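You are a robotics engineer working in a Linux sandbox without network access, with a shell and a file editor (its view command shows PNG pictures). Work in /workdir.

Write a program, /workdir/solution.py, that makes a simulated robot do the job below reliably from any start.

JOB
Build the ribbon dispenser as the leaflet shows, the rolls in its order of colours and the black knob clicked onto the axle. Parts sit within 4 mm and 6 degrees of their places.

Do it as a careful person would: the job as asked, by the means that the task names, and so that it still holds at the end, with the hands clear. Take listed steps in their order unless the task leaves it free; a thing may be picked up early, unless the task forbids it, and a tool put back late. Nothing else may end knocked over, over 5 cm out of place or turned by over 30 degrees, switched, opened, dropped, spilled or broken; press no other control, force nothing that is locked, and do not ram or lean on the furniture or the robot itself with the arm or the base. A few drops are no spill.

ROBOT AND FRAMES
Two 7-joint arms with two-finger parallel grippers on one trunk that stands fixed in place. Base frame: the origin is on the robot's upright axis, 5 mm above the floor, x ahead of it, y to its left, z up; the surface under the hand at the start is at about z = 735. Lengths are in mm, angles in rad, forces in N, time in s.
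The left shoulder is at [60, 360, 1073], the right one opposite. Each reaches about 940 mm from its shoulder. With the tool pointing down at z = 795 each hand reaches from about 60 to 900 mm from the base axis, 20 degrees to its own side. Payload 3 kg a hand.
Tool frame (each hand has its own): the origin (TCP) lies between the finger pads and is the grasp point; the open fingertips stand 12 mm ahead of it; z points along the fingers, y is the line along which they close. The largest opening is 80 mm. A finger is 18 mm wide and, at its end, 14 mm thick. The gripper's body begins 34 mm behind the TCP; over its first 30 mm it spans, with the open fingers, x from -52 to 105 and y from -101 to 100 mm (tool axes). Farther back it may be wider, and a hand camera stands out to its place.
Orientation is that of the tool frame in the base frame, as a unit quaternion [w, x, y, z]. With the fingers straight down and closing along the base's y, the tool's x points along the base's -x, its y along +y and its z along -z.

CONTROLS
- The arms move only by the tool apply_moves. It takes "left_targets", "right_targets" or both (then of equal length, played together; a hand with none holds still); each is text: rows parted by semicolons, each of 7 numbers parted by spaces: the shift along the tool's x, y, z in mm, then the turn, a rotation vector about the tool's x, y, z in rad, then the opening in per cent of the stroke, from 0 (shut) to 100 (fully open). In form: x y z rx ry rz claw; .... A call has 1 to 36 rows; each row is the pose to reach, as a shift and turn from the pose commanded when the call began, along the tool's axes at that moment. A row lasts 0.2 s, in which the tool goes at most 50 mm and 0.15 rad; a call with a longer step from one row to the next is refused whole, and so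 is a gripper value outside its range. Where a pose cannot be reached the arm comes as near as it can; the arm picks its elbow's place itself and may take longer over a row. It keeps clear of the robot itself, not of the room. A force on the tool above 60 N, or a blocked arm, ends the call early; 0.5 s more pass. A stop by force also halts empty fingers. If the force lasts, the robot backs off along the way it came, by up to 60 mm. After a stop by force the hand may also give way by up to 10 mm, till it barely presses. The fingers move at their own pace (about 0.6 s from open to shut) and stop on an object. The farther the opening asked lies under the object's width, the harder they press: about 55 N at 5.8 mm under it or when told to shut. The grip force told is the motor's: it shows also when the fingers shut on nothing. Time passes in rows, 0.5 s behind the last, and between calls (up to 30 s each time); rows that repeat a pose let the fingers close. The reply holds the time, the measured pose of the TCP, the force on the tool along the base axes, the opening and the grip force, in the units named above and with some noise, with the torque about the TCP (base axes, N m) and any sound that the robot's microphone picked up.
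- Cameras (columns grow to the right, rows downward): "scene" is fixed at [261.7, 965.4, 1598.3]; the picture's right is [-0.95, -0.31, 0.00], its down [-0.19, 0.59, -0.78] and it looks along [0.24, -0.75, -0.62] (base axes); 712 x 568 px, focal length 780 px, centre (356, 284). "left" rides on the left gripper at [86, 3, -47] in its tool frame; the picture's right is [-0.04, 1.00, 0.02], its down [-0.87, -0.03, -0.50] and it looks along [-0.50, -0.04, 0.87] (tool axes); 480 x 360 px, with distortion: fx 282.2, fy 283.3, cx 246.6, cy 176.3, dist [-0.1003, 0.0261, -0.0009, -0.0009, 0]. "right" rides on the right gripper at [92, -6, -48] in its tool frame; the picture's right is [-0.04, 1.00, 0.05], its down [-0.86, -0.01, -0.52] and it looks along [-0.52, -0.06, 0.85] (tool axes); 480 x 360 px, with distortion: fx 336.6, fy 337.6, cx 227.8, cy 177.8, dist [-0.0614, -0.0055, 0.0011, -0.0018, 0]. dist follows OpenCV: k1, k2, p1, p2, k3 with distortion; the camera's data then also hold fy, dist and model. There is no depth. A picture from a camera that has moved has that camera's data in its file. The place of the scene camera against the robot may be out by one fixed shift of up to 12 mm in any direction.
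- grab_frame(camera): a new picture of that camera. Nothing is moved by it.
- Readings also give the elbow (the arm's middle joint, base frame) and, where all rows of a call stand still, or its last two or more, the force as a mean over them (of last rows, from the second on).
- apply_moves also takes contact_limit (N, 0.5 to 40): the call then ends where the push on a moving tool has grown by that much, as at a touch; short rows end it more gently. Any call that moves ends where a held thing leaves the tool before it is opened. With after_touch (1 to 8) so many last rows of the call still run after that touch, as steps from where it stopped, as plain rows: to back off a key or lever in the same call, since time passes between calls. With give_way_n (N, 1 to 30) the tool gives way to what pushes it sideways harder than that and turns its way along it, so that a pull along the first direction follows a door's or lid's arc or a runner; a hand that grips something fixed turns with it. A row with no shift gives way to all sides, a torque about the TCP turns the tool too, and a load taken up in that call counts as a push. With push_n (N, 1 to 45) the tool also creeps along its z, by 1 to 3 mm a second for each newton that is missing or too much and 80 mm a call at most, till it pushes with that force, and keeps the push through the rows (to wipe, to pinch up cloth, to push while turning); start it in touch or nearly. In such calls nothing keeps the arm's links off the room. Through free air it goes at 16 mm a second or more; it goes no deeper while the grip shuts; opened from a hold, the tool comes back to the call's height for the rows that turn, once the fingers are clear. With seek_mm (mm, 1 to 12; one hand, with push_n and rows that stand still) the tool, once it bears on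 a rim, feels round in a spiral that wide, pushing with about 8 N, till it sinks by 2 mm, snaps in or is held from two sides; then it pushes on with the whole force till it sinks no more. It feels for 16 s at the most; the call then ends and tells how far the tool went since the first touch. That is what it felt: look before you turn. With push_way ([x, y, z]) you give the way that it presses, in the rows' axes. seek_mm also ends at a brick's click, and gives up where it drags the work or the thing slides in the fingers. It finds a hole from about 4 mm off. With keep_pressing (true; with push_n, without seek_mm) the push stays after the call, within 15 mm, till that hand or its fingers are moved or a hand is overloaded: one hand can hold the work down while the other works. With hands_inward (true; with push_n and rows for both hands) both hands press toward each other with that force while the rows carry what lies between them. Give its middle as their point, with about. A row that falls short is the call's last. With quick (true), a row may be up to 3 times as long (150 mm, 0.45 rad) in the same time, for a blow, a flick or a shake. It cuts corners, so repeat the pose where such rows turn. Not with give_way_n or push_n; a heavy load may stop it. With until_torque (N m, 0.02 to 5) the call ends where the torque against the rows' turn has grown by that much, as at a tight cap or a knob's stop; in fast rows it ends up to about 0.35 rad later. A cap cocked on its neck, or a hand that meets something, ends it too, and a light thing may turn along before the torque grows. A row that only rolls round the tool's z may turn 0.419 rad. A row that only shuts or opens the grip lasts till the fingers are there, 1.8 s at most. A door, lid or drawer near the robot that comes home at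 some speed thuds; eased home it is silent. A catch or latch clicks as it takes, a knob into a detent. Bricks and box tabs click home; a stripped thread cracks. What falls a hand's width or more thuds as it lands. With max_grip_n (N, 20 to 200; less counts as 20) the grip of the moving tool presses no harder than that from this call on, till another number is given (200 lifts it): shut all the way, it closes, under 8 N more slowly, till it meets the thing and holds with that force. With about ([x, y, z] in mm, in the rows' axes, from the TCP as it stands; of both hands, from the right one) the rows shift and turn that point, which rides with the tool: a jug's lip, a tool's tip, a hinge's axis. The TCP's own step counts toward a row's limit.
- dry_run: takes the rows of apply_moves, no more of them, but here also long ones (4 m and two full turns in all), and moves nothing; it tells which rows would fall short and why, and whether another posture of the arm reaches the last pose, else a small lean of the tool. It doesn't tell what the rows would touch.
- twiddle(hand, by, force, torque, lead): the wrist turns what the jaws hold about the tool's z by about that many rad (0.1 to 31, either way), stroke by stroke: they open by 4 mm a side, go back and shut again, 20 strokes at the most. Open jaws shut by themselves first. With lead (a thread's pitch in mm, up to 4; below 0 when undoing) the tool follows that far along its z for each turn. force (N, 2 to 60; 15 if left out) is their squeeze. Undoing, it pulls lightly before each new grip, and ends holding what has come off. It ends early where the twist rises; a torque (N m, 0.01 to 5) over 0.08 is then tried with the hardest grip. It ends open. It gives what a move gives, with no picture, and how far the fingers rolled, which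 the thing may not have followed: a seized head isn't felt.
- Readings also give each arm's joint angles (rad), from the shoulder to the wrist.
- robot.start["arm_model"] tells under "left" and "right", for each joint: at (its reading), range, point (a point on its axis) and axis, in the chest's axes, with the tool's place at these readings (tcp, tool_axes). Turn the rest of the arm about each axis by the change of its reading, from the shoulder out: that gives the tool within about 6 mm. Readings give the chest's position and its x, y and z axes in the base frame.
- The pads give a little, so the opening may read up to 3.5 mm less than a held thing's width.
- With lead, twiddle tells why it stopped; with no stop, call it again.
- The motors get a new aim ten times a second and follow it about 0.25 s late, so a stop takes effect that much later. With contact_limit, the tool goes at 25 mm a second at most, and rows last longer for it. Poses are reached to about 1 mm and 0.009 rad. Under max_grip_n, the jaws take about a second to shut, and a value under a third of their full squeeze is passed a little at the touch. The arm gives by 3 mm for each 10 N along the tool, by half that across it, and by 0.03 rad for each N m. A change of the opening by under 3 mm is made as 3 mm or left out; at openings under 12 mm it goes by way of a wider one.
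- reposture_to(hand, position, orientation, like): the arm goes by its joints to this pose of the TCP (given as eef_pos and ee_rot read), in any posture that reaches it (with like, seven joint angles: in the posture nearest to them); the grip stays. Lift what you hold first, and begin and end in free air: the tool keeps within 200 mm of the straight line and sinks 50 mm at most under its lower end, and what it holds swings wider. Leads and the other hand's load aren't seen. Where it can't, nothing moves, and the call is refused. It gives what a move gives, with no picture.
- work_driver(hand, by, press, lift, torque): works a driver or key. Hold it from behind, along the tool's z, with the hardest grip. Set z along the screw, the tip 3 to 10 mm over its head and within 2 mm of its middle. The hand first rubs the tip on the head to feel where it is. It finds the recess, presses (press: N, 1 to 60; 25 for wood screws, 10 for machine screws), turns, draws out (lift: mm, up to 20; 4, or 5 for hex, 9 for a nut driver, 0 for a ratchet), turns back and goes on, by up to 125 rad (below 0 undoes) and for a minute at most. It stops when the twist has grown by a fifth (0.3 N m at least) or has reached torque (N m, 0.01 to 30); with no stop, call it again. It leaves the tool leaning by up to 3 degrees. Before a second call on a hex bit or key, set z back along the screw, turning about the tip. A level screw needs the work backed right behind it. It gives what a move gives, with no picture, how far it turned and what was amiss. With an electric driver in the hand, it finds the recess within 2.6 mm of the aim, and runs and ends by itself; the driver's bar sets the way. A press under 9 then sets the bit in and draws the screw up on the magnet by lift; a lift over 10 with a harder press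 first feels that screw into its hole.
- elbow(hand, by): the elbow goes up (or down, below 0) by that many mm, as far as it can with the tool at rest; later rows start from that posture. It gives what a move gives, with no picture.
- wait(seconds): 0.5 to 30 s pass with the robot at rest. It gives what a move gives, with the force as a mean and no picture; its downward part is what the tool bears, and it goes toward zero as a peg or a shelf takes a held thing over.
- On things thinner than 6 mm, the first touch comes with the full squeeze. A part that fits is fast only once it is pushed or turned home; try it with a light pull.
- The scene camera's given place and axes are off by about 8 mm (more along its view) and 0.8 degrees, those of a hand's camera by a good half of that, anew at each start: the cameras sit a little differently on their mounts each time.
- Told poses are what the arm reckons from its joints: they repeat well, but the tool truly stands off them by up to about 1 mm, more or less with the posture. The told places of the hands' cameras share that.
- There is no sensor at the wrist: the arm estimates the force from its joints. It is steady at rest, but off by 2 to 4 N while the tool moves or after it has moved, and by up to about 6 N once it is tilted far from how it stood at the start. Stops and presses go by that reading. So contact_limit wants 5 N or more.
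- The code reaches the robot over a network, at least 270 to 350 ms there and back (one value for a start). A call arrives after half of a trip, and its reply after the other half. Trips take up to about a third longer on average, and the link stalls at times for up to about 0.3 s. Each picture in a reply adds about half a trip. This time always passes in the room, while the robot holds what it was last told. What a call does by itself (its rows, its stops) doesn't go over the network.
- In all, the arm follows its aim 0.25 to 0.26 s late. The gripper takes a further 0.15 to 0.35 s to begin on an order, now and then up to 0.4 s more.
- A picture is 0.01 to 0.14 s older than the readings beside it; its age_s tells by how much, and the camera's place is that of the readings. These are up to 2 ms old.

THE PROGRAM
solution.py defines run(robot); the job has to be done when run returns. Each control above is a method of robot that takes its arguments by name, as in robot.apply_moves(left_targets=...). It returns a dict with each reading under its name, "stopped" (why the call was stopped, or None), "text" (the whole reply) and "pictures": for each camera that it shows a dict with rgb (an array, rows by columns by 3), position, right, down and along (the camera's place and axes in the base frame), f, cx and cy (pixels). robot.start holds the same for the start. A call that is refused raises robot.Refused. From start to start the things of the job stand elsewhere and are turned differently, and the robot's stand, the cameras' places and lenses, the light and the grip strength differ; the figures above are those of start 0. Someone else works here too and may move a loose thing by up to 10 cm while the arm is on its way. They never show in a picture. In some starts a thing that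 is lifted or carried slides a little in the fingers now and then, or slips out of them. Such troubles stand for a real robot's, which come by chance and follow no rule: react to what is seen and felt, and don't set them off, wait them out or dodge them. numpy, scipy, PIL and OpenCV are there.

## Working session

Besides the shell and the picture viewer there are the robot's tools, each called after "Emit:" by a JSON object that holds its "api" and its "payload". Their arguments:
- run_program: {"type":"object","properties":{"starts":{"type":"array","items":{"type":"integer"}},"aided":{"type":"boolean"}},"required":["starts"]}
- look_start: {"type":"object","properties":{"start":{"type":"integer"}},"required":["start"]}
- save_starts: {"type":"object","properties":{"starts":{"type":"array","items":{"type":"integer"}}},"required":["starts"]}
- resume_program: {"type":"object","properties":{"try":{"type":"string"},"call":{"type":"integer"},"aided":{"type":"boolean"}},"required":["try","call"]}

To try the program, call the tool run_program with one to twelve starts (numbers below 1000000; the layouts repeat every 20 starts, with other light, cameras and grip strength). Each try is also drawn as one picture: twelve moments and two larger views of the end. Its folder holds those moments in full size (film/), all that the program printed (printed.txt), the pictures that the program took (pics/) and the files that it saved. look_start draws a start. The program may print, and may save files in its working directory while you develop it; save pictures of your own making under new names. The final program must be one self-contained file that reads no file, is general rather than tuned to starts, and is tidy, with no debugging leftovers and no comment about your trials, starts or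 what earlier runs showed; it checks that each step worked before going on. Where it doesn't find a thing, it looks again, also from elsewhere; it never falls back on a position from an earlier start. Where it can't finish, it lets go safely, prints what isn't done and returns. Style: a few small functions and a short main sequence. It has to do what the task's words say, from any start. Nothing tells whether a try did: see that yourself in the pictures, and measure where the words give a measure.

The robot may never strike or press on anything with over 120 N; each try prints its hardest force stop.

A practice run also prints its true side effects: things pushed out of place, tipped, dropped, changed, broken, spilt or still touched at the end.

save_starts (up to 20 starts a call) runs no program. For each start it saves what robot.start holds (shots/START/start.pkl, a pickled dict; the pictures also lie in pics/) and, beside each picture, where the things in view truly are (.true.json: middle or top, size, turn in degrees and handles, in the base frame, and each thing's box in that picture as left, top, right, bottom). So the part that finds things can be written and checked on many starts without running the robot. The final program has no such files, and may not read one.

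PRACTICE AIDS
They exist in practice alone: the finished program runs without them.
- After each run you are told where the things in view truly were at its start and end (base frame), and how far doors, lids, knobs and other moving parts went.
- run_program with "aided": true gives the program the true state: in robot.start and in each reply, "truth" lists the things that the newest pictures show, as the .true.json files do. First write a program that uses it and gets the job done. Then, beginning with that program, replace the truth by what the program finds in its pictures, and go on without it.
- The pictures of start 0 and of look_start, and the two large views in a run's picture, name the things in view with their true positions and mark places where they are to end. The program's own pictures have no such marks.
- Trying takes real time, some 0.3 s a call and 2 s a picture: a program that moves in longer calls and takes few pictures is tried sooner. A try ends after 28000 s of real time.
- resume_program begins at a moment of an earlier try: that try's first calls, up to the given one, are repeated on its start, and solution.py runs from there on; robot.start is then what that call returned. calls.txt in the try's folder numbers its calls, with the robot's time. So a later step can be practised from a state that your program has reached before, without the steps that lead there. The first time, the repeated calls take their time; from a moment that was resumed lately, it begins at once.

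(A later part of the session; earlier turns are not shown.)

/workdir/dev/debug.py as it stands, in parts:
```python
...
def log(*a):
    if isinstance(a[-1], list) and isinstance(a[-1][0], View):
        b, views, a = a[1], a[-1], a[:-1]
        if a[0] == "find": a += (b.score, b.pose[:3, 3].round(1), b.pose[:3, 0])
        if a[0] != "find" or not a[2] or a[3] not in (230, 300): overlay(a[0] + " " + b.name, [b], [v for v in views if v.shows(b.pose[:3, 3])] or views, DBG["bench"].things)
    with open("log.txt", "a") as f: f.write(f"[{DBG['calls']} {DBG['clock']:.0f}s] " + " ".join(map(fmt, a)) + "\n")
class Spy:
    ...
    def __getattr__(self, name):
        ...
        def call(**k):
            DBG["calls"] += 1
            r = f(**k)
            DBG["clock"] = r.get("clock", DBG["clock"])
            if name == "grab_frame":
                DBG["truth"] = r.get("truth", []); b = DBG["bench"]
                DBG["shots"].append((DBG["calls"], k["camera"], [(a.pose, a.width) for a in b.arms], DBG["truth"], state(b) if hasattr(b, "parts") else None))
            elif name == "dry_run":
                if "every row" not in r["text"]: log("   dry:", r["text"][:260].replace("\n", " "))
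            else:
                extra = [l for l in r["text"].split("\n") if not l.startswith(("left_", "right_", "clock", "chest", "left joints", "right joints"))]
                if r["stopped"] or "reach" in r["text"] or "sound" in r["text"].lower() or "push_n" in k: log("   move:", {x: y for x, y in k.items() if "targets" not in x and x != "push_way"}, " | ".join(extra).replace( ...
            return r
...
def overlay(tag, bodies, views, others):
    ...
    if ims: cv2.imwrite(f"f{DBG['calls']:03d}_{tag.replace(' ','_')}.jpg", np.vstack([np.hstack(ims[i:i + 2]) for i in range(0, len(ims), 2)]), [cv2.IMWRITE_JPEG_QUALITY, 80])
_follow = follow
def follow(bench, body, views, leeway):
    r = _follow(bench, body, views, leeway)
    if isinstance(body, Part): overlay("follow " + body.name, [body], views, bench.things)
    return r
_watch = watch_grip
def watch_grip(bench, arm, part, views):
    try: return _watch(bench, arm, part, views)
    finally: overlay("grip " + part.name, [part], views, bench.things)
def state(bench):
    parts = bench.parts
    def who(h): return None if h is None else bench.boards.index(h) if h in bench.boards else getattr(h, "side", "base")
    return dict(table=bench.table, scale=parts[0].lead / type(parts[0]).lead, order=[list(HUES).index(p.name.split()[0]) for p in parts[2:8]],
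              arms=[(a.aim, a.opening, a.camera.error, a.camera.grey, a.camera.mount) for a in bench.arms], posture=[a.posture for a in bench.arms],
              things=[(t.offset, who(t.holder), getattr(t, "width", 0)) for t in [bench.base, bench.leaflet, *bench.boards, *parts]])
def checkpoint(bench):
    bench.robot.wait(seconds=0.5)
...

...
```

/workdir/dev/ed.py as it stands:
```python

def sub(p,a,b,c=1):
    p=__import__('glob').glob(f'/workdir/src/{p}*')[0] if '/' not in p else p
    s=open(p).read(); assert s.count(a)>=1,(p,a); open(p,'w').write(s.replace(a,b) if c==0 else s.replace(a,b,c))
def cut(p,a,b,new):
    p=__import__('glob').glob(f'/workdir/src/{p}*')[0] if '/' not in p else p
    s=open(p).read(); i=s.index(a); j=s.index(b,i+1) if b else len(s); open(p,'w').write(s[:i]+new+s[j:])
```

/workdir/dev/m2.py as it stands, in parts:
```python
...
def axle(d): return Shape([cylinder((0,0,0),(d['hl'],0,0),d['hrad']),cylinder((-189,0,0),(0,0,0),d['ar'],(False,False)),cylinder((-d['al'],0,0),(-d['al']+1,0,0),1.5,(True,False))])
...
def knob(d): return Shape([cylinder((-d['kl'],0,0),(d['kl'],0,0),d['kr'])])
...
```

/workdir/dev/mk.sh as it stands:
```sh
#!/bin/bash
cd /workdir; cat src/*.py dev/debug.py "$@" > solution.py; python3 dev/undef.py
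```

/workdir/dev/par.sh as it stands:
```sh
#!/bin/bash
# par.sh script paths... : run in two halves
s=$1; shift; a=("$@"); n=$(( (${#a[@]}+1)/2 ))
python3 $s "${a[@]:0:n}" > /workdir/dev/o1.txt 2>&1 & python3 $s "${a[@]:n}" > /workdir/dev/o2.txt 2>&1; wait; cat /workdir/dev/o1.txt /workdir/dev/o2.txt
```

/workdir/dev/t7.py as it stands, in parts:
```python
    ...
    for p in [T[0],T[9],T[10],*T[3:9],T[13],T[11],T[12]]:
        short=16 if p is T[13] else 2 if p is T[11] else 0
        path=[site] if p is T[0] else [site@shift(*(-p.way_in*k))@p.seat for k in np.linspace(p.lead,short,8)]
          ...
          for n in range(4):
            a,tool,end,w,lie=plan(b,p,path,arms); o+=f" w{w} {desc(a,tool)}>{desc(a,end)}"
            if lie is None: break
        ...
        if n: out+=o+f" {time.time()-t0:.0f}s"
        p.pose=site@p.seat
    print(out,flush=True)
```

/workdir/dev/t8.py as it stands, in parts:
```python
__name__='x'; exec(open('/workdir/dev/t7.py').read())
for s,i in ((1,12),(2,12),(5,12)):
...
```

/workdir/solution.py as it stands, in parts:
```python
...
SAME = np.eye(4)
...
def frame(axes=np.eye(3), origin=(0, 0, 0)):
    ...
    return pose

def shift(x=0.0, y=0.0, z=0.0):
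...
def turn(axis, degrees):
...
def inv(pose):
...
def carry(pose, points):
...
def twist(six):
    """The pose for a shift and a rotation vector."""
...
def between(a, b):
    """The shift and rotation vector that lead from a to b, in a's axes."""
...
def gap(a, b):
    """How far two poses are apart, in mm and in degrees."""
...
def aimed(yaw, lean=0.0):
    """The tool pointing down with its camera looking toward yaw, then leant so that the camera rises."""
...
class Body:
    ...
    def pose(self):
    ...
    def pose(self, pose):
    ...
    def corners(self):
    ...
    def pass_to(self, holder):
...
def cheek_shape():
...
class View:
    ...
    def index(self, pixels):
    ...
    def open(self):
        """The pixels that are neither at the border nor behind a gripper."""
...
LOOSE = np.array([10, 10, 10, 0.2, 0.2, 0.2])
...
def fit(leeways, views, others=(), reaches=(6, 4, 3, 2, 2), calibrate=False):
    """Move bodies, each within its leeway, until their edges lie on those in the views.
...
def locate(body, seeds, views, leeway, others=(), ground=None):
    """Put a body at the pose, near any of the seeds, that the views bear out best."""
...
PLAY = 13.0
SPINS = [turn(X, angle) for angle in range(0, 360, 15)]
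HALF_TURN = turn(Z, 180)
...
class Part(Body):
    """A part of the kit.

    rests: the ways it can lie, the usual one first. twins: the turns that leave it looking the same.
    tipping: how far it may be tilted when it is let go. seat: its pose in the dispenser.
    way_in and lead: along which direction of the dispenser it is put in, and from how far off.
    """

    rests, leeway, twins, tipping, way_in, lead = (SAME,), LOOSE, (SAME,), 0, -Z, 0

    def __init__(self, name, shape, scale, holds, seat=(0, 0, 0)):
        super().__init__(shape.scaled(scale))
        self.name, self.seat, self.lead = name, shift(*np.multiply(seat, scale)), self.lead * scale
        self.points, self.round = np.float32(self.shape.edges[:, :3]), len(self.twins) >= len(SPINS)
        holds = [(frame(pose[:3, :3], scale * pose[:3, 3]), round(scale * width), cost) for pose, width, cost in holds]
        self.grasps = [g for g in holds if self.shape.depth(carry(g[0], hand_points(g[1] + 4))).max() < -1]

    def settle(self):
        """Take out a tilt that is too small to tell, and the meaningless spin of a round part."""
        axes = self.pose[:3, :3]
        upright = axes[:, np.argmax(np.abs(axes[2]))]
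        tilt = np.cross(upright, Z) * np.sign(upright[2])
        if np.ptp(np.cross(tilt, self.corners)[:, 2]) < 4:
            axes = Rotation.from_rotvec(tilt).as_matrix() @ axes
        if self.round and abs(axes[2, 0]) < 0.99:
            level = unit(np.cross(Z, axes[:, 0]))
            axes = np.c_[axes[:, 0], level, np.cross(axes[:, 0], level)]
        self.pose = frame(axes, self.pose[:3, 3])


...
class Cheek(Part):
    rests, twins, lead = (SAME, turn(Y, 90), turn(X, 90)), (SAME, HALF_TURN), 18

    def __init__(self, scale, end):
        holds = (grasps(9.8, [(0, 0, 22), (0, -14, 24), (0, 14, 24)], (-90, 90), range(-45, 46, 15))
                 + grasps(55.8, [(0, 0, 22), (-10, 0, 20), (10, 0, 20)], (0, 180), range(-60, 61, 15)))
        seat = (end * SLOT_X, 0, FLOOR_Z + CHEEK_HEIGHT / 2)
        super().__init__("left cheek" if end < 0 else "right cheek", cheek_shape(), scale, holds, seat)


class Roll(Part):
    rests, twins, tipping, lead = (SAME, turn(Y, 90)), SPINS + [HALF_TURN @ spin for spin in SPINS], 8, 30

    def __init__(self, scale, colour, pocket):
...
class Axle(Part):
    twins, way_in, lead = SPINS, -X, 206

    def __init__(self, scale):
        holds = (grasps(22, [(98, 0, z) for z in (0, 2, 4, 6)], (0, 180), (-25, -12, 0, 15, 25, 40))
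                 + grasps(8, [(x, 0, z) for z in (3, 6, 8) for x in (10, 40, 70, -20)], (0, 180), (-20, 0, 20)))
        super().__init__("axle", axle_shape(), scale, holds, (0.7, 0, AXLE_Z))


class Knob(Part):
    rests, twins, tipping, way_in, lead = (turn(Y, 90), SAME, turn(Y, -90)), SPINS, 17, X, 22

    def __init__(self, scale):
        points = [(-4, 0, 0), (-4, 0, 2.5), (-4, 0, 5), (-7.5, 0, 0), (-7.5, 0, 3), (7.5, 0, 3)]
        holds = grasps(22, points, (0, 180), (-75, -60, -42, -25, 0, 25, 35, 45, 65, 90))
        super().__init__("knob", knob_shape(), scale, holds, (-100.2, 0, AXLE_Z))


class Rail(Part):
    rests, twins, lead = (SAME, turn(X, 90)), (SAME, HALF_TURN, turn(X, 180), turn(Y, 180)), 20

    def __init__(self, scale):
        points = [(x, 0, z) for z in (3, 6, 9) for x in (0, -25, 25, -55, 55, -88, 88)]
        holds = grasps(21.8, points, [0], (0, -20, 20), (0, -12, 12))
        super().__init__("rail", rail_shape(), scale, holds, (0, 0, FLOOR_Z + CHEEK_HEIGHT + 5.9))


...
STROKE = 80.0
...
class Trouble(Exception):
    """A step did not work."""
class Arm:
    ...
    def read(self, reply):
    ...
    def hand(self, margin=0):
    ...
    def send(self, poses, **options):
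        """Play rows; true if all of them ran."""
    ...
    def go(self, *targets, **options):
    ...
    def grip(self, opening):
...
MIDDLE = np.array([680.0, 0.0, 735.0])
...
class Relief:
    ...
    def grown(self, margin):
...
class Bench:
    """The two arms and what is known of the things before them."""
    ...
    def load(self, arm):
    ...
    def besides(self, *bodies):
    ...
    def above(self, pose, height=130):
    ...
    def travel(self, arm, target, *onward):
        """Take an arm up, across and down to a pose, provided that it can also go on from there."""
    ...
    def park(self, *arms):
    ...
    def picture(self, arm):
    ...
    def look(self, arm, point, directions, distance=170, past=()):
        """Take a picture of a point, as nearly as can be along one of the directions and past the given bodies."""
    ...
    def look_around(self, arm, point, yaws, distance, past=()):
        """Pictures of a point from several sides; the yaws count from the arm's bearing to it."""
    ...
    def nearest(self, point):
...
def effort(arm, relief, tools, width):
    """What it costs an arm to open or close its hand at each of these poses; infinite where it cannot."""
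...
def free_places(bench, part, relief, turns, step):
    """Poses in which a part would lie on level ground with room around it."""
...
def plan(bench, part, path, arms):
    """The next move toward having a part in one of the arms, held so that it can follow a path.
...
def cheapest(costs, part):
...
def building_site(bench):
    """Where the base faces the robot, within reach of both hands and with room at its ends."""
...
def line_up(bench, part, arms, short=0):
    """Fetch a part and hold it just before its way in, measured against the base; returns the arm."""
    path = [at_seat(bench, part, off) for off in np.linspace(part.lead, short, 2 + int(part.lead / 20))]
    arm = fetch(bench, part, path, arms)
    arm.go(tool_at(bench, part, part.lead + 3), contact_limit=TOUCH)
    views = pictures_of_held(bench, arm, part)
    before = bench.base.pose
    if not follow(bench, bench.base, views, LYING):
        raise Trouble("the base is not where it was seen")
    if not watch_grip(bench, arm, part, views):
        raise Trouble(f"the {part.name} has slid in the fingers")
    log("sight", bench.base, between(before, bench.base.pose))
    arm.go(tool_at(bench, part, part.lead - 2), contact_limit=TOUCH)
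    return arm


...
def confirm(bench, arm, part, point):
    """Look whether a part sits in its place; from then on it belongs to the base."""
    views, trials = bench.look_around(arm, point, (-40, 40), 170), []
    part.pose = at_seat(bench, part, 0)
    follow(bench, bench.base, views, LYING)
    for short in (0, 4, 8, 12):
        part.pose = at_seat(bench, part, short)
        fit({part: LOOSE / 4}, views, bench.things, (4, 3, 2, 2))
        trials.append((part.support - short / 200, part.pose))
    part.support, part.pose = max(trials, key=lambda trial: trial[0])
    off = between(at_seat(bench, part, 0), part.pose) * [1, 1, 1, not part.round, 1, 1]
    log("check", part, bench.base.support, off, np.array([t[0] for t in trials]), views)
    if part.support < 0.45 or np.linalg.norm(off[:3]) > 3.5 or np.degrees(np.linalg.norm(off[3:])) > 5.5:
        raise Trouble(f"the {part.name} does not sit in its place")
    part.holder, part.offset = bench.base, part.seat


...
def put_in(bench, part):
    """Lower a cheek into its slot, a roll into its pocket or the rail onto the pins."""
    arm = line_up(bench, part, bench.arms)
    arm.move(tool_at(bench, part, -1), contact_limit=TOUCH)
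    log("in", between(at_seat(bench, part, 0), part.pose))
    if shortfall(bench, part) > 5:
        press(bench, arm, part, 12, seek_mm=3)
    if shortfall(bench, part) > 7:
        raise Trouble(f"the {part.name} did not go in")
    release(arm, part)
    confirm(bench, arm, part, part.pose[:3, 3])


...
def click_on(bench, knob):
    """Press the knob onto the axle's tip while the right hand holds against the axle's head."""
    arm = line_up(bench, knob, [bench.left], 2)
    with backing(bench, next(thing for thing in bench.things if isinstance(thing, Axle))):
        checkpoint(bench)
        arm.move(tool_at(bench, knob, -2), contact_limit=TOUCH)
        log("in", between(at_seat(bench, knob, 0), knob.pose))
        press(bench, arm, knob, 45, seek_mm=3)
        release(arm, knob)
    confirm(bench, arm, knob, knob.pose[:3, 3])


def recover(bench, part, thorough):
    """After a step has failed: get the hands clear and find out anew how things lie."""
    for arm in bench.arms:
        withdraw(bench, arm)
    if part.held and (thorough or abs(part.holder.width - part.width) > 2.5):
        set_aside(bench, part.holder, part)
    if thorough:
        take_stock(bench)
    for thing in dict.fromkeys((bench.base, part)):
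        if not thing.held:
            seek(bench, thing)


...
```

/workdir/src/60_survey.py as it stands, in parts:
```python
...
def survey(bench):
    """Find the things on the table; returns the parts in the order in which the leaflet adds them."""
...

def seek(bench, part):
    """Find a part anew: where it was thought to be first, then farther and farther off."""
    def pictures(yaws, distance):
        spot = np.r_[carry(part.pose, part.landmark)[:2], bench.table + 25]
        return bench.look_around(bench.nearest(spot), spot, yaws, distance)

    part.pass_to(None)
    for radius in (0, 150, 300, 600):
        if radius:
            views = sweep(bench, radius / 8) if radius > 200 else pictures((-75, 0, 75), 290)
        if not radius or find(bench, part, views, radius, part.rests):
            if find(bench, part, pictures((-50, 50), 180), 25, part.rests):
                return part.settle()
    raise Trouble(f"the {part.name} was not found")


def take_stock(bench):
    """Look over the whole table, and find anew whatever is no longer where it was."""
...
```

```bash
cd /workdir && cat > src/80_hand.py <<'EOF'
# ---------------------------------------------------------------- handling parts

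TOUCH = 11


def hover(bench, arm, *path):
    bench.travel(arm, bench.above(shift(z=55) @ path[0]), *path)


def way_out(bench, part):
    """The shift that draws a part out of the dispenser, if it is in there."""
    return at_seat(bench, part, part.lead) @ inv(at_seat(bench, part, shortfall(bench, part))) if entered(bench, part) else SAME


def pick(bench, part, move):
    """Look at a part once more from above, then take it and lift it."""
    arm, expected = move.arm, part.pose
    arm.opening = STROKE
    hover(bench, arm, move.start)
    views = [bench.picture(arm)]
    if part.holder:
        follow(bench, part.holder, views)
    there = follow(bench, part, views)
    tool, arm.opening = part.pose @ inv(expected) @ move.start, move.width + PLAY
    log("pick", part, gap(move.start, tool))
    if not there or max(gap(move.start, tool)) > 5:
        raise Trouble(f"the {part.name} is not where it was seen")
    arm.go(shift(z=50) @ tool)
    arm.go(tool, contact_limit=TOUCH)
    off_centre, out = twist(between(tool, arm.pose) * [1, 0, 1, 0, 1, 0]), way_out(bench, part) @ tool
    arm.grip(0)
    if abs(arm.width - move.width) > 4:
        raise Trouble(f"the fingers did not close on the {part.name}")
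    part.holder, part.offset, part.width = arm, inv(off_centre) @ move.offset, round(arm.width)
    arm.go(out, shift(z=30) @ out, stride=0.2)


def release(arm, part):
    part.pass_to(None)
    arm.grip(arm.width + PLAY)
    arm.move(shift(z=40) @ arm.aim, stride=0.3)
    arm.opening = STROKE


def side_views(bench, arm, part):
    """The other hand's pictures of the far end of a held part."""
    other, views = bench.other(arm), []
    end = max(part.corners, key=lambda c: np.linalg.norm(c - arm.pose[:3, 3]) - 0.3 * np.linalg.norm(c - other.shoulder))
    for directions in part.watched:
        with contextlib.suppress(Trouble):
            views.append(bench.look(other, 0.7 * end + 0.3 * part.pose[:3, 3], directions @ part.pose[:3, :3].T,
                                    past=[arm.hand(), *bench.besides(part)]))
    return views


def grip_holds(bench, arm, part, views):
    """Measure how a part sits in the fingers now; true if it has not slid far."""
    if abs(arm.width - part.width) > 2.5:
        raise Trouble(f"the {part.name} has slipped in the fingers")
    before = part.pose
    follow(bench, part, views)
    log("grip", part, between(before, part.pose), len(views), arm.width)
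    if len(views) == 1 and max(gap(before, part.pose)) > 1.5:
        part.pose = before
        follow(bench, part, views + side_views(bench, arm, part))
        log("grip2", part, between(before, part.pose))
    return max(gap(before, part.pose)) < 4


def fetch(bench, part, path, arms):
    """Bring a part above the start of a path, held by one of the arms so that it can follow it; returns that arm."""
    for _ in range(10):
        move = plan(bench, part, path, arms)
        log("plan", part.name, move)
        arm = move.arm
        bench.park(bench.other(arm))
        if part.held:
            part.offset = move.offset
        else:
            pick(bench, part, move)
        hover(bench, arm, path[0] @ inv(move.offset) if move.lies is None else move.end, move.end)
        if grip_holds(bench, arm, part, [bench.picture(arm)]):
            if move.lies is None:
                return arm
            lay_down(bench, arm, part, move)
    raise Trouble(f"the {part.name} could not be turned into the right grasp")


def lay_down(bench, arm, part, move):
    arm.move(shift(z=-1) @ move.end, contact_limit=TOUCH)
    release(arm, part)
    part.pose = move.lies
    seek(bench, part)
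    if isinstance(part, Knob) and part.pose[:3, 0] @ move.lies[:3, 0] < -0.5:
        part.pose = part.pose @ HALF_TURN


def set_aside(bench, arm, part):
    """Put a part down on a free spot by touch, just as it hangs in the fingers."""
    relief = bench.relief(part)
    tools = free_places(bench, part, relief.grown(15), [frame(part.pose[:3, :3])], 25) @ inv(part.offset)
    costs = effort(arm, relief, tools[:, None], part.width)[:, 0] + np.linalg.norm(tools[:, :3, 3] - MIDDLE, axis=1) / 100
    tool = tools[cheapest(costs, part)]
    bench.park(bench.other(arm))
    hover(bench, arm, tool)
    arm.move(shift(z=-10) @ tool, contact_limit=TOUCH)
    release(arm, part)


def withdraw(bench, arm):
    """Lift a hand out from among the things; it keeps only what it is known to hold."""
    if bench.load(arm) and arm.width < 2.5:
        bench.load(arm).pass_to(None)
    if bench.load(arm):
        arm.move(way_out(bench, bench.load(arm)) @ arm.aim, stride=0.2)
    else:
        arm.grip(arm.width + 8)
    arm.move(bench.above(arm.aim), stride=0.3)
    if not bench.load(arm):
        arm.opening = STROKE


EOF
cat > src/90_steps.py <<'EOF'
# ---------------------------------------------------------------- the leaflet's steps

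AXLE_SHORT = 15.0
TRIES = 6


def line_up(bench, part, arms, short=0):
    """Fetch a part and hold it just before its way in, measured against the base; returns the arm."""
    path = [at_seat(bench, part, off) for off in np.linspace(part.lead, short, 2 + int(part.lead / 20))]
    arm, before = fetch(bench, part, path, arms), bench.base.pose
    arm.go(at_seat(bench, part, part.lead + 3) @ inv(part.offset), contact_limit=TOUCH)
    views = [bench.picture(arm)] + side_views(bench, arm, part)
    there = follow(bench, bench.base, views)
    log("sight", bench.base, between(before, bench.base.pose))
    if not there or max(gap(before, bench.base.pose)) > 6:
        raise Trouble("the base is not where it was seen")
    if not grip_holds(bench, arm, part, views):
        raise Trouble(f"the {part.name} has slid in the fingers")
    return arm


def steer(bench, arm, part, steps):
    """Take a held part gently through poses given against its seat, making up for the sag at its leading end."""
    tip = carry(part.offset, part.way_in * (part.shape.corners @ part.way_in).max())
    sag = (carry(arm.aim, tip) - carry(arm.pose, tip)) @ bench.base.pose[:3, :3] * (part.way_in == 0)
    seat = at_seat(bench, part, 0) @ shift(*sag)
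    arm.move(*[seat @ step @ inv(part.offset) for step in steps], stride=0.07, contact_limit=TOUCH)


def feed(bench, arm, part, steps):
    """Steer a part through the steps; where it bears on a rim, try again a little to each side."""
    for angle in range(-60, 360, 60):
        aside = shift(*carry(turn(part.way_in, 2 * angle), 1.8 * Y * (angle >= 0) * (1 if angle < 180 else -1)))
        steer(bench, arm, part, [aside @ steps[0]])
        log("   at", between(at_seat(bench, part, 0), part.pose))
        steer(bench, arm, part, [aside @ step for step in steps])
        before = bench.base.pose
        follow(bench, bench.base, [bench.picture(each) for each in bench.arms if gap(each.aim, each.home)[0] > 5])
        log("in", between(at_seat(bench, part, 0), part.pose), bench.base, between(before, bench.base.pose))
        if shortfall(bench, part) + steps[-1][:3, 3] @ part.way_in < 3.5:
            return
        arm.move(at_seat(bench, part, -steps[0][:3, 3] @ part.way_in) @ inv(at_seat(bench, part, shortfall(bench, part))) @ arm.aim, stride=0.1)
    raise Trouble(f"the {part.name} did not go in")


def confirm(bench, part):
    if not inspect(bench, part) or not in_place(bench, part):
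        raise Trouble(f"the {part.name} does not sit in its place")


def set_out(bench, base):
    site = building_site(bench)
    arm = fetch(bench, base, [site], bench.arms)
    arm.move(shift(z=-2) @ site @ inv(base.offset), contact_limit=TOUCH)
    release(arm, base)
    seek(bench, base)


def put_in(bench, part):
    """Lower a cheek into its slot, a roll into its pocket or the rail onto the pins."""
    arm = line_up(bench, part, bench.arms)
    feed(bench, arm, part, part.entry)
    release(arm, part)
    confirm(bench, part)


def thread(bench, axle):
    """Push the axle through the cheeks and rolls while the left camera watches the base."""
    if not entered(bench, axle) or shortfall(bench, axle) > AXLE_SHORT + 4:
        arm, base = line_up(bench, axle, [bench.right], AXLE_SHORT), bench.base
        bench.look(bench.left, carry(base.pose, (-70, 0, 20)), [base.pose[:3, 0] - Z])
        for start, end in ((axle.lead, axle.lead - 25), (32, AXLE_SHORT)):
            feed(bench, arm, axle, [shift(start), shift(end)])
        release(arm, axle)
    with backing(bench, axle):
        follow(bench, bench.base, [bench.picture(arm) for arm in bench.arms])
    confirm(bench, axle)


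@contextlib.contextmanager
def backing(bench, axle):
    """Push the axle's head home with the tip of the shut right fingers, and stay behind it meanwhile."""
    arm, head = bench.right, shift(axle.shape.corners[:, 0].max())
    stances = np.array([head @ aimed(180, lean) @ shift(9, 0, -10) for lean in (-35, -30, -25, -20)])
    path = np.array([at_seat(bench, axle, short) for short in (shortfall(bench, axle) + 10, -1)])
    costs = effort(arm, bench.relief(axle), (path @ stances[:, None])[:, :, None], 0).max((1, 2))
    start, end = path @ stances[cheapest(costs + np.arange(len(stances)), axle)]
    arm.opening = 0
    hover(bench, arm, start, end)
    arm.go(start, contact_limit=TOUCH)
    arm.move(end, stride=0.07, contact_limit=TOUCH)
    log("backed", costs)
    axle.pose = at_seat(bench, axle, 0)
    yield
    arm.go(start, shift(z=50) @ start, stride=0.3)
    arm.opening = STROKE


def click_on(bench, knob):
    """Press the knob onto the axle's tip while the right hand holds against the axle's head."""
    arm = line_up(bench, knob, [bench.left])
    with backing(bench, next(thing for thing in bench.things if isinstance(thing, Axle))):
        checkpoint(bench)
        steer(bench, arm, knob, [shift(-knob.lead)])
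        steer(bench, arm, knob, [shift(-knob.lead), shift(1)])
        for force in (10, 15, 20, 25, 30, 35, 40, 45):
            log("press", between(at_seat(bench, knob, 0), knob.pose), between(bench.right.aim, bench.right.pose))
            [bench.picture(each) for each in bench.arms]
            if "click" in arm.reply["text"]:
                break
            arm.send([arm.aim] * 8, push_n=force, push_way=(bench.base.pose[:3, 0] @ arm.aim[:3, :3]).tolist())
            bench.right.read(arm.reply)
        release(arm, knob)
    confirm(bench, knob)


def recover(bench, part, thorough):
    """After a step has failed: get the hands clear and find out anew how things lie."""
    for arm in bench.arms:
        withdraw(bench, arm)
    if part.held and (thorough or abs(part.holder.width - part.width) > 2.5):
        set_aside(bench, part.holder, part)
    if thorough:
        take_stock(bench)
    for thing in dict.fromkeys((bench.base, part)):
        if not thing.held and not (entered(bench, thing) and inspect(bench, thing)):
            seek(bench, thing)


def persist(step, bench, part):
    for arm in bench.arms:
        arm.missed = []
    for attempt in range(TRIES):
        try:
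            if attempt:
                recover(bench, part, thorough=attempt % 2 == 0)
            bench.park(*bench.arms)
            return step(bench, part)
        except (Trouble, bench.robot.Refused) as trouble:
            log("TROUBLE", trouble)
            reason = trouble
    raise Trouble(reason)


def run(robot):
    bench = Bench(robot)
    parts = bench.parts = survey(bench)
    checkpoint(bench)
    persist(set_out, bench, bench.base)
    for part in parts:
        if not in_place(bench, part):
            checkpoint(bench)
            persist({Axle: thread, Knob: click_on}.get(type(part), put_in), bench, part)
    bench.park(*bench.arms)
    checkpoint(bench)
EOF
cat > src/65_track.py <<'EOF'
# ---------------------------------------------------------------- keeping track of parts

# By how much a body may have moved: lying, along the room's axes; held, along the tool's.
NUDGED, PUSHED = (3, 3, 0.3, 0.003, 0.003, 0.03), (10, 10, 0.3, 0.003, 0.003, 0.1)
FIRM, SLID = (0.15, 0.15, 0.15, 0.003, 0.003, 0.003), (6, 0.5, 10, 0.02, 0.25, 0.02)


def follow(bench, body, views):
    """Fit a body near its supposed pose, or farther off if that is clearly better; false if it does not show."""
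    before = body.pose
    pivot, near, far = (body.holder.pose, FIRM, SLID) if body.held else (shift(*before[:3, 3]), NUDGED, PUSHED)
    axes, origin = np.split((inv(before) @ pivot)[:3], [3], axis=1)
    about_pivot = np.block([[axes, np.cross(origin, axes, axis=0)], [0 * axes, axes]])
    moves = np.array([twist(six) for six in np.random.default_rng(0).normal(0, far, (1000, 6))])
    locate(body, pivot @ moves @ inv(pivot) @ before, views, about_pivot * far, bench.things)
    trials = [(0.38, before), (body.support - 0.1 if body.support > 0.6 else 0, body.pose)]
    body.pose = before
    fit({body: about_pivot * near}, views, bench.things)
    log("   follow", body, trials[1][0], between(before, trials[1][1]))
    borne_out, body.pose = max(*trials, (body.support, body.pose), key=lambda trial: trial[0])
    return borne_out > trials[0][0]


def at_seat(bench, part, short):
    """The pose of a part that is so many mm short of its seat."""
    return bench.base.pose @ shift(*(-short * part.way_in)) @ part.seat


def shortfall(bench, part):
    return -between(at_seat(bench, part, 0), part.pose)[:3] @ part.way_in


def entered(bench, part):
    short = shortfall(bench, part)
    return part is not bench.base and abs(short) < part.lead and gap(at_seat(bench, part, short), part.pose)[0] < 10


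def in_place(bench, part):
    return part.holder is bench.base and np.allclose(part.offset, part.seat)


def inspect(bench, part):
    """Look how a part sits in the dispenser; false if it is not in there."""
    shorts = np.unique(np.maximum(shortfall(bench, part) + np.arange(-16, 17, 4), 0))
    point, trials = carry(at_seat(bench, part, np.median(shorts)), part.landmark), []
    views = bench.look_around(bench.nearest(point), point, (-40, 40), 170, bench.besides(part))
    part.pass_to(bench.base)
    follow(bench, bench.base, views)
    for short in shorts:
        part.pose = at_seat(bench, part, short)
        fit({part: LOOSE / 4}, views, bench.things, (4, 3, 2, 2))
        trials.append((part.support - (short - shorts[0]) / 200, part.pose))
    part.support, part.pose = max(trials, key=lambda trial: trial[0])
    off = between(part.seat, part.offset) * [1, 1, 1, not part.round, 1, 1]
    log("check", part, bench.base.support, off, np.array([t[0] for t in trials]), views)
    if part.support > 0.45 and np.linalg.norm(off[:3]) < 3.5 and np.degrees(np.linalg.norm(off[3:])) < 5.5:
        part.offset = part.seat
    return part.support > 0.45


EOF
cat > /tmp/e3.py <<'EOF'
exec(open('dev/ed.py').read())
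s=open('src/60_survey.py').read(); i=s.index('def seek(')
open('src/60_survey.py','w').write(s[:i]); open('src/65_track.py','a').write(s[i:])
sub('40','''    way_in and lead: along which direction of the dispenser it is put in, and from how far off.
''','''    way_in and lead: along which direction of the dispenser it is put in, and from how far off.
    entry: the poses, against the seat, through which it gets there. watched: along which directions
    the other hand looks at it before that. landmark: the point of it that shows best.
''')
sub('40','''(SAME,), LOOSE, (SAME,), 0, -Z, 0
''','''(SAME,), LOOSE, (SAME,), 0, -Z, 0
    watched, landmark = (), np.zeros(3)
''')
sub('40','''        self.points, self.round =''','''        self.entry = [shift(*(-short * self.way_in)) for short in (self.lead, -1)]
        self.points, self.round =''')
sub('40','''    rests, twins, lead = (SAME, turn(Y, 90), turn(X, 90)), (SAME, HALF_TURN), 18
''','''    """It is laid against the end divider, dipped in with one corner, pushed to the slot's end and set upright."""

    rests, twins, lead, watched = (SAME, turn(Y, 90), turn(X, 90)), (SAME, HALF_TURN), 23, [(X, -X)]
''')
sub('40','''cheek_shape(), scale, holds, seat)
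''','''cheek_shape(), scale, holds, seat)
        corner = shift(0, 27.9 * scale, -36 * scale)
        steps = ((0.7, -2.5, 23, 6), (0.7, -2.5, 17, 6), (-1.9, -2.5, 15, 6), (-1.9, -2.5, 8.5, 6),
                 (-1.9, 1.7, 8.5, 6), (-1.9, 1.7, 7.5, 0), (-1.3, 1.1, -1, 0))
        self.entry = [shift(end * x, y, z * scale) @ corner @ turn(X, -tilt) @ inv(corner) for x, y, z, tilt in steps]
''')
sub('40','    twins, way_in, lead = SPINS, -X, 206\n','    twins, way_in, lead, watched, landmark = SPINS, -X, 206, [(Y, -Y), (-Z,)], 95 * X\n')
sub('40','SPINS, 17, X, 22\n','SPINS, 17, X, 22\n    watched = [(-X - Y, -X + Y)]\n')
sub('40','turn(X, 180), turn(Y, 180)), 20\n','turn(X, 180), turn(Y, 180)), 20\n    watched = [(Y, -Y)]\n')
# debug
cut('dev/debug.py','_follow = follow','def state','''_follow = follow
def follow(bench, body, views):
    r = _follow(bench, body, views)
    if isinstance(body, Part): overlay("follow " + body.name, [body], views, bench.things)
    return r
TRIES = 3
''')
sub('dev/debug.py','''.replace("the commanded pose is now the measured one", "")[:420])''','''.replace("the commanded pose is now the measured one", "=measured")[:420], *[s[0] + str(np.r_[r[s + "_wrist_force"], r[s + "_ft_torque"]]) + str(np.round(r[s + "_eef_pos"])) for s in ("left", "right") if s + "_targets" in k or "push_n" in k])''')
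sub('dev/debug.py','"sound" in r["text"].lower() or','any(w in r["text"].lower() for w in ("sound", "click", "thud", "heard", "microphone")) or')
EOF
python3 /tmp/e3.py; dev/mk.sh; wc -l solution.py; grep -h -i "thud\|sound" runs/01*/log.txt | head -3
```

```text
1732 lines
1732 solution.py
[121 274s]    move: {} heard: thud | stopped in row 9 (right hand): the held thing left the tool; 
```

```bash
cd /workdir && python3 - <<'EOF'
exec(open('dev/ed.py').read())
sub('dev/t7.py','a,tool,end,w,lie=plan','a,tool,end,w,_,lie=plan')
sub('dev/t7.py','short=16 if p is T[13] else 2 if p is T[11] else 0','short=15 if p is T[13] else 0')
sub('dev/t7.py','''    return b
''','''    for a in b.arms: a.outermost=max(a.outermost,*[a.sign*k.pose[1,3]+ELBOW_ROOM for k in b.boards])
    return b
''')
sub('dev/t7.py','''        p.pose=site@p.seat
''','''        p.pose=site@p.seat
        if p is T[13]:
            st=np.array([shift(p.shape.corners[:,0].max())@aimed(180,l)@shift(9,0,-10) for l in (-35,-30,-25,-20)])
            out+='\\n   backing '+str(effort(b.right,b.relief(p),(np.array([at_seat(b,p,k) for k in (25,-1)])@st[:,None])[:,:,None],0).max((1,2)))
''')
EOF
time dev/par.sh dev/t7.py $(seq 0 19)
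```

```text
0: site [610. -30.] -105 1s
   backing [ inf 0.74 0.51 0.33]
   knob w20 r(y11 l-0 d451 r-33)>r(y-210 l-0 d510 r67)@[520.   0.]-1 w20 l(y-15 l-25 d455 r81)>l(y75 l65 d583 r111) 2s
1: site [610. -40.] -90 1s
   axle w8 r(y90 l-1 d505 r47)>r(y30 l-0 d527 r-16)@[ 670. -350.]0 w21 r(y30 l-12 d431 r-4)>r(y-270 l-12 d499 r34) 1s
   backing [1.   0.74 0.51 0.33]
   rail !!!!!! 0s
2: site [580.  90.] -90 1s
   backing [1.   0.74 0.51 0.33]
   knob w21 r(y-108 l48 d641 r-129)>r(y0 l-25 d584 r-83)@[720. -50.]0 w21 l(y0 l-25 d637 r92)>l(y-90 l-25 d451 r-48) 1s
   rail !!!!!! 0s
3: site [520.  40.] -105 0s
   axle w8 r(y-248 l-2 d525 r60)>r(y-180 l-0 d578 r112)@[ 670. -100.]0 w22 r(y-0 l-12 d469 r-78)>r(y75 l-12 d414 r4) 1s
   backing [1.   0.74 0.51 0.33]
   knob w22 r(y-198 l48 d552 r84)>r(y0 l-25 d524 r-81)@[ 670. -100.]0 w22 l(y0 l-25 d632 r99)>l(y-105 l-25 d453 r-56) 2s
4: site [650. -80.] -95 0s
   backing [ inf 0.74 0.51 0.33]
   knob !!!!!! 1s
5: site [580. 130.] -80 1s
   backing [1.   0.74 0.51 0.33]
   knob w21 r(y89 l-25 d583 r48)>r(y90 l48 d569 r3)@[ 570. -150.]0 w21 l(y-90 l-25 d593 r-19)>l(y-80 l-25 d418 r-42) 2s
6: site [600.   0.] -90 1s
   backing [1.   0.74 0.51 0.33]
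   knob w21 r(y-249 l-0 d542 r72)>r(y15 l-0 d541 r-72)@[520.  50.]-1 w21 l(y0 l-25 d432 r97)>l(y-270 l65 d501 r115) 1s
7: site [610.   0.] -80 0s
   purple roll w47 l(y-119 l-0 d564 r-68)>l(y0 l-0 d649 r70)@[720.  50.]0 w47 r(y-180 l17 d654 r94)>r(y-260 l17 d577 r16) 1s
   backing [1.   0.74 0.51 0.33]
   knob w20 r(y-15 l-0 d635 r-54)>r(y15 l-0 d657 r-64)@[670.  50.]-1 w20 l(y-150 l-25 d660 r-89)>l(y-260 l65 d470 r119) 1s
8: site [540.  60.] -105 0s
   axle w8 r(y-39 l2 d549 r-100)>r(y90 l-0 d635 r14)@[670.  50.]0 w21 r(y90 l-12 d593 r26)>r(y75 l-12 d442 r3) 0s
   backing [1.   0.74 0.51 0.33]
   knob !!!!!! 1s
9: site [560.   0.] -120 0s
   axle w22 r(y68 l-1 d598 r6)>r(y-180 l-0 d590 r112)@[ 770. -100.]0 w22 r(y-0 l-12 d558 r-73)>r(y60 l-12 d408 r-9) 1s
   backing [1.   0.74 0.51 0.33]
   knob w22 r(y-201 l48 d492 r77)>r(y0 l-25 d588 r-84)@[720. -50.]0 w22 l(y0 l-25 d641 r92)>l(y-120 l-25 d549 r-66) 2s
10: site [600. -60.] -100 1s
   backing [ inf 0.74 0.51 0.33]
   knob !!!!!! 1s
11: site [ 620. -100.] -105 0s
   backing [1.   0.74 0.51 0.33]
   knob !!!!!! 1s
12: site [610. -10.] -90 1s
   backing [1.   0.74 0.51 0.33]
   knob w21 r(y-214 l-0 d637 r86)>r(y15 l-0 d511 r-68)@[520.   0.]-1 w21 l(y-15 l-25 d456 r81)>l(y-270 l65 d513 r116) 2s
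13: site [610.  30.] -85 0s
   backing [3.   0.74 0.51 0.33]
   knob w20 r(y-262 l-0 d636 r56)>r(y30 l-0 d476 r-37)@[ 570. -150.]-1 w20 l(y-75 l-25 d584 r0)>l(y-265 l65 d482 r116) 1s
14: site [640. -40.] -95 0s
   backing [1.   0.74 0.51 0.33]
   knob w22 r(y-211 l48 d670 r82)>r(y-30 l-25 d505 r-109)@[ 670. -200.]0 w22 l(y-30 l-25 d679 r64)>l(y-95 l-25 d556 r-43) 1s
15: site [590.  20.] -85 1s
   backing [1.   0.74 0.51 0.33]
   knob w21 r(y-269 l-0 d532 r55)>r(y15 l-0 d478 r-64)@[520. -50.]-1 w21 l(y-15 l-25 d480 r86)>l(y-265 l65 d463 r117) 2s
16: site [ 530. -130.] -115 1s
   backing [1.   0.74 0.51 0.33]
   knob !!!!!! 1s
17: site [590. -20.] -115 1s
   backing [1.   0.74 0.51 0.33]
   knob !!!!!! 1s
18: site [600. -90.] -105 0s
   backing [1.   0.74 0.51 0.33]
   knob w22 r(y-95 l48 d690 r-112)>r(y0 l-25 d627 r-105)@[620. 150.]0 w22 l(y0 l-25 d463 r78)>l(y-105 l-25 d572 r-48) 1s
19: site [660. 100.] -95 0s
   axle !!!!!! 0s
   backing [1.   0.74 0.51 0.33]
   knob w21 r(y-181 l48 d714 r100)>r(y-180 l31 d648 r90)@[770.   0.]-1 w21 l(y15 l-25 d666 r104)>l(y85 l65 d571 r110) 1s
real	0m40.197s
user	1m14.805s
sys	0m1.983s
```

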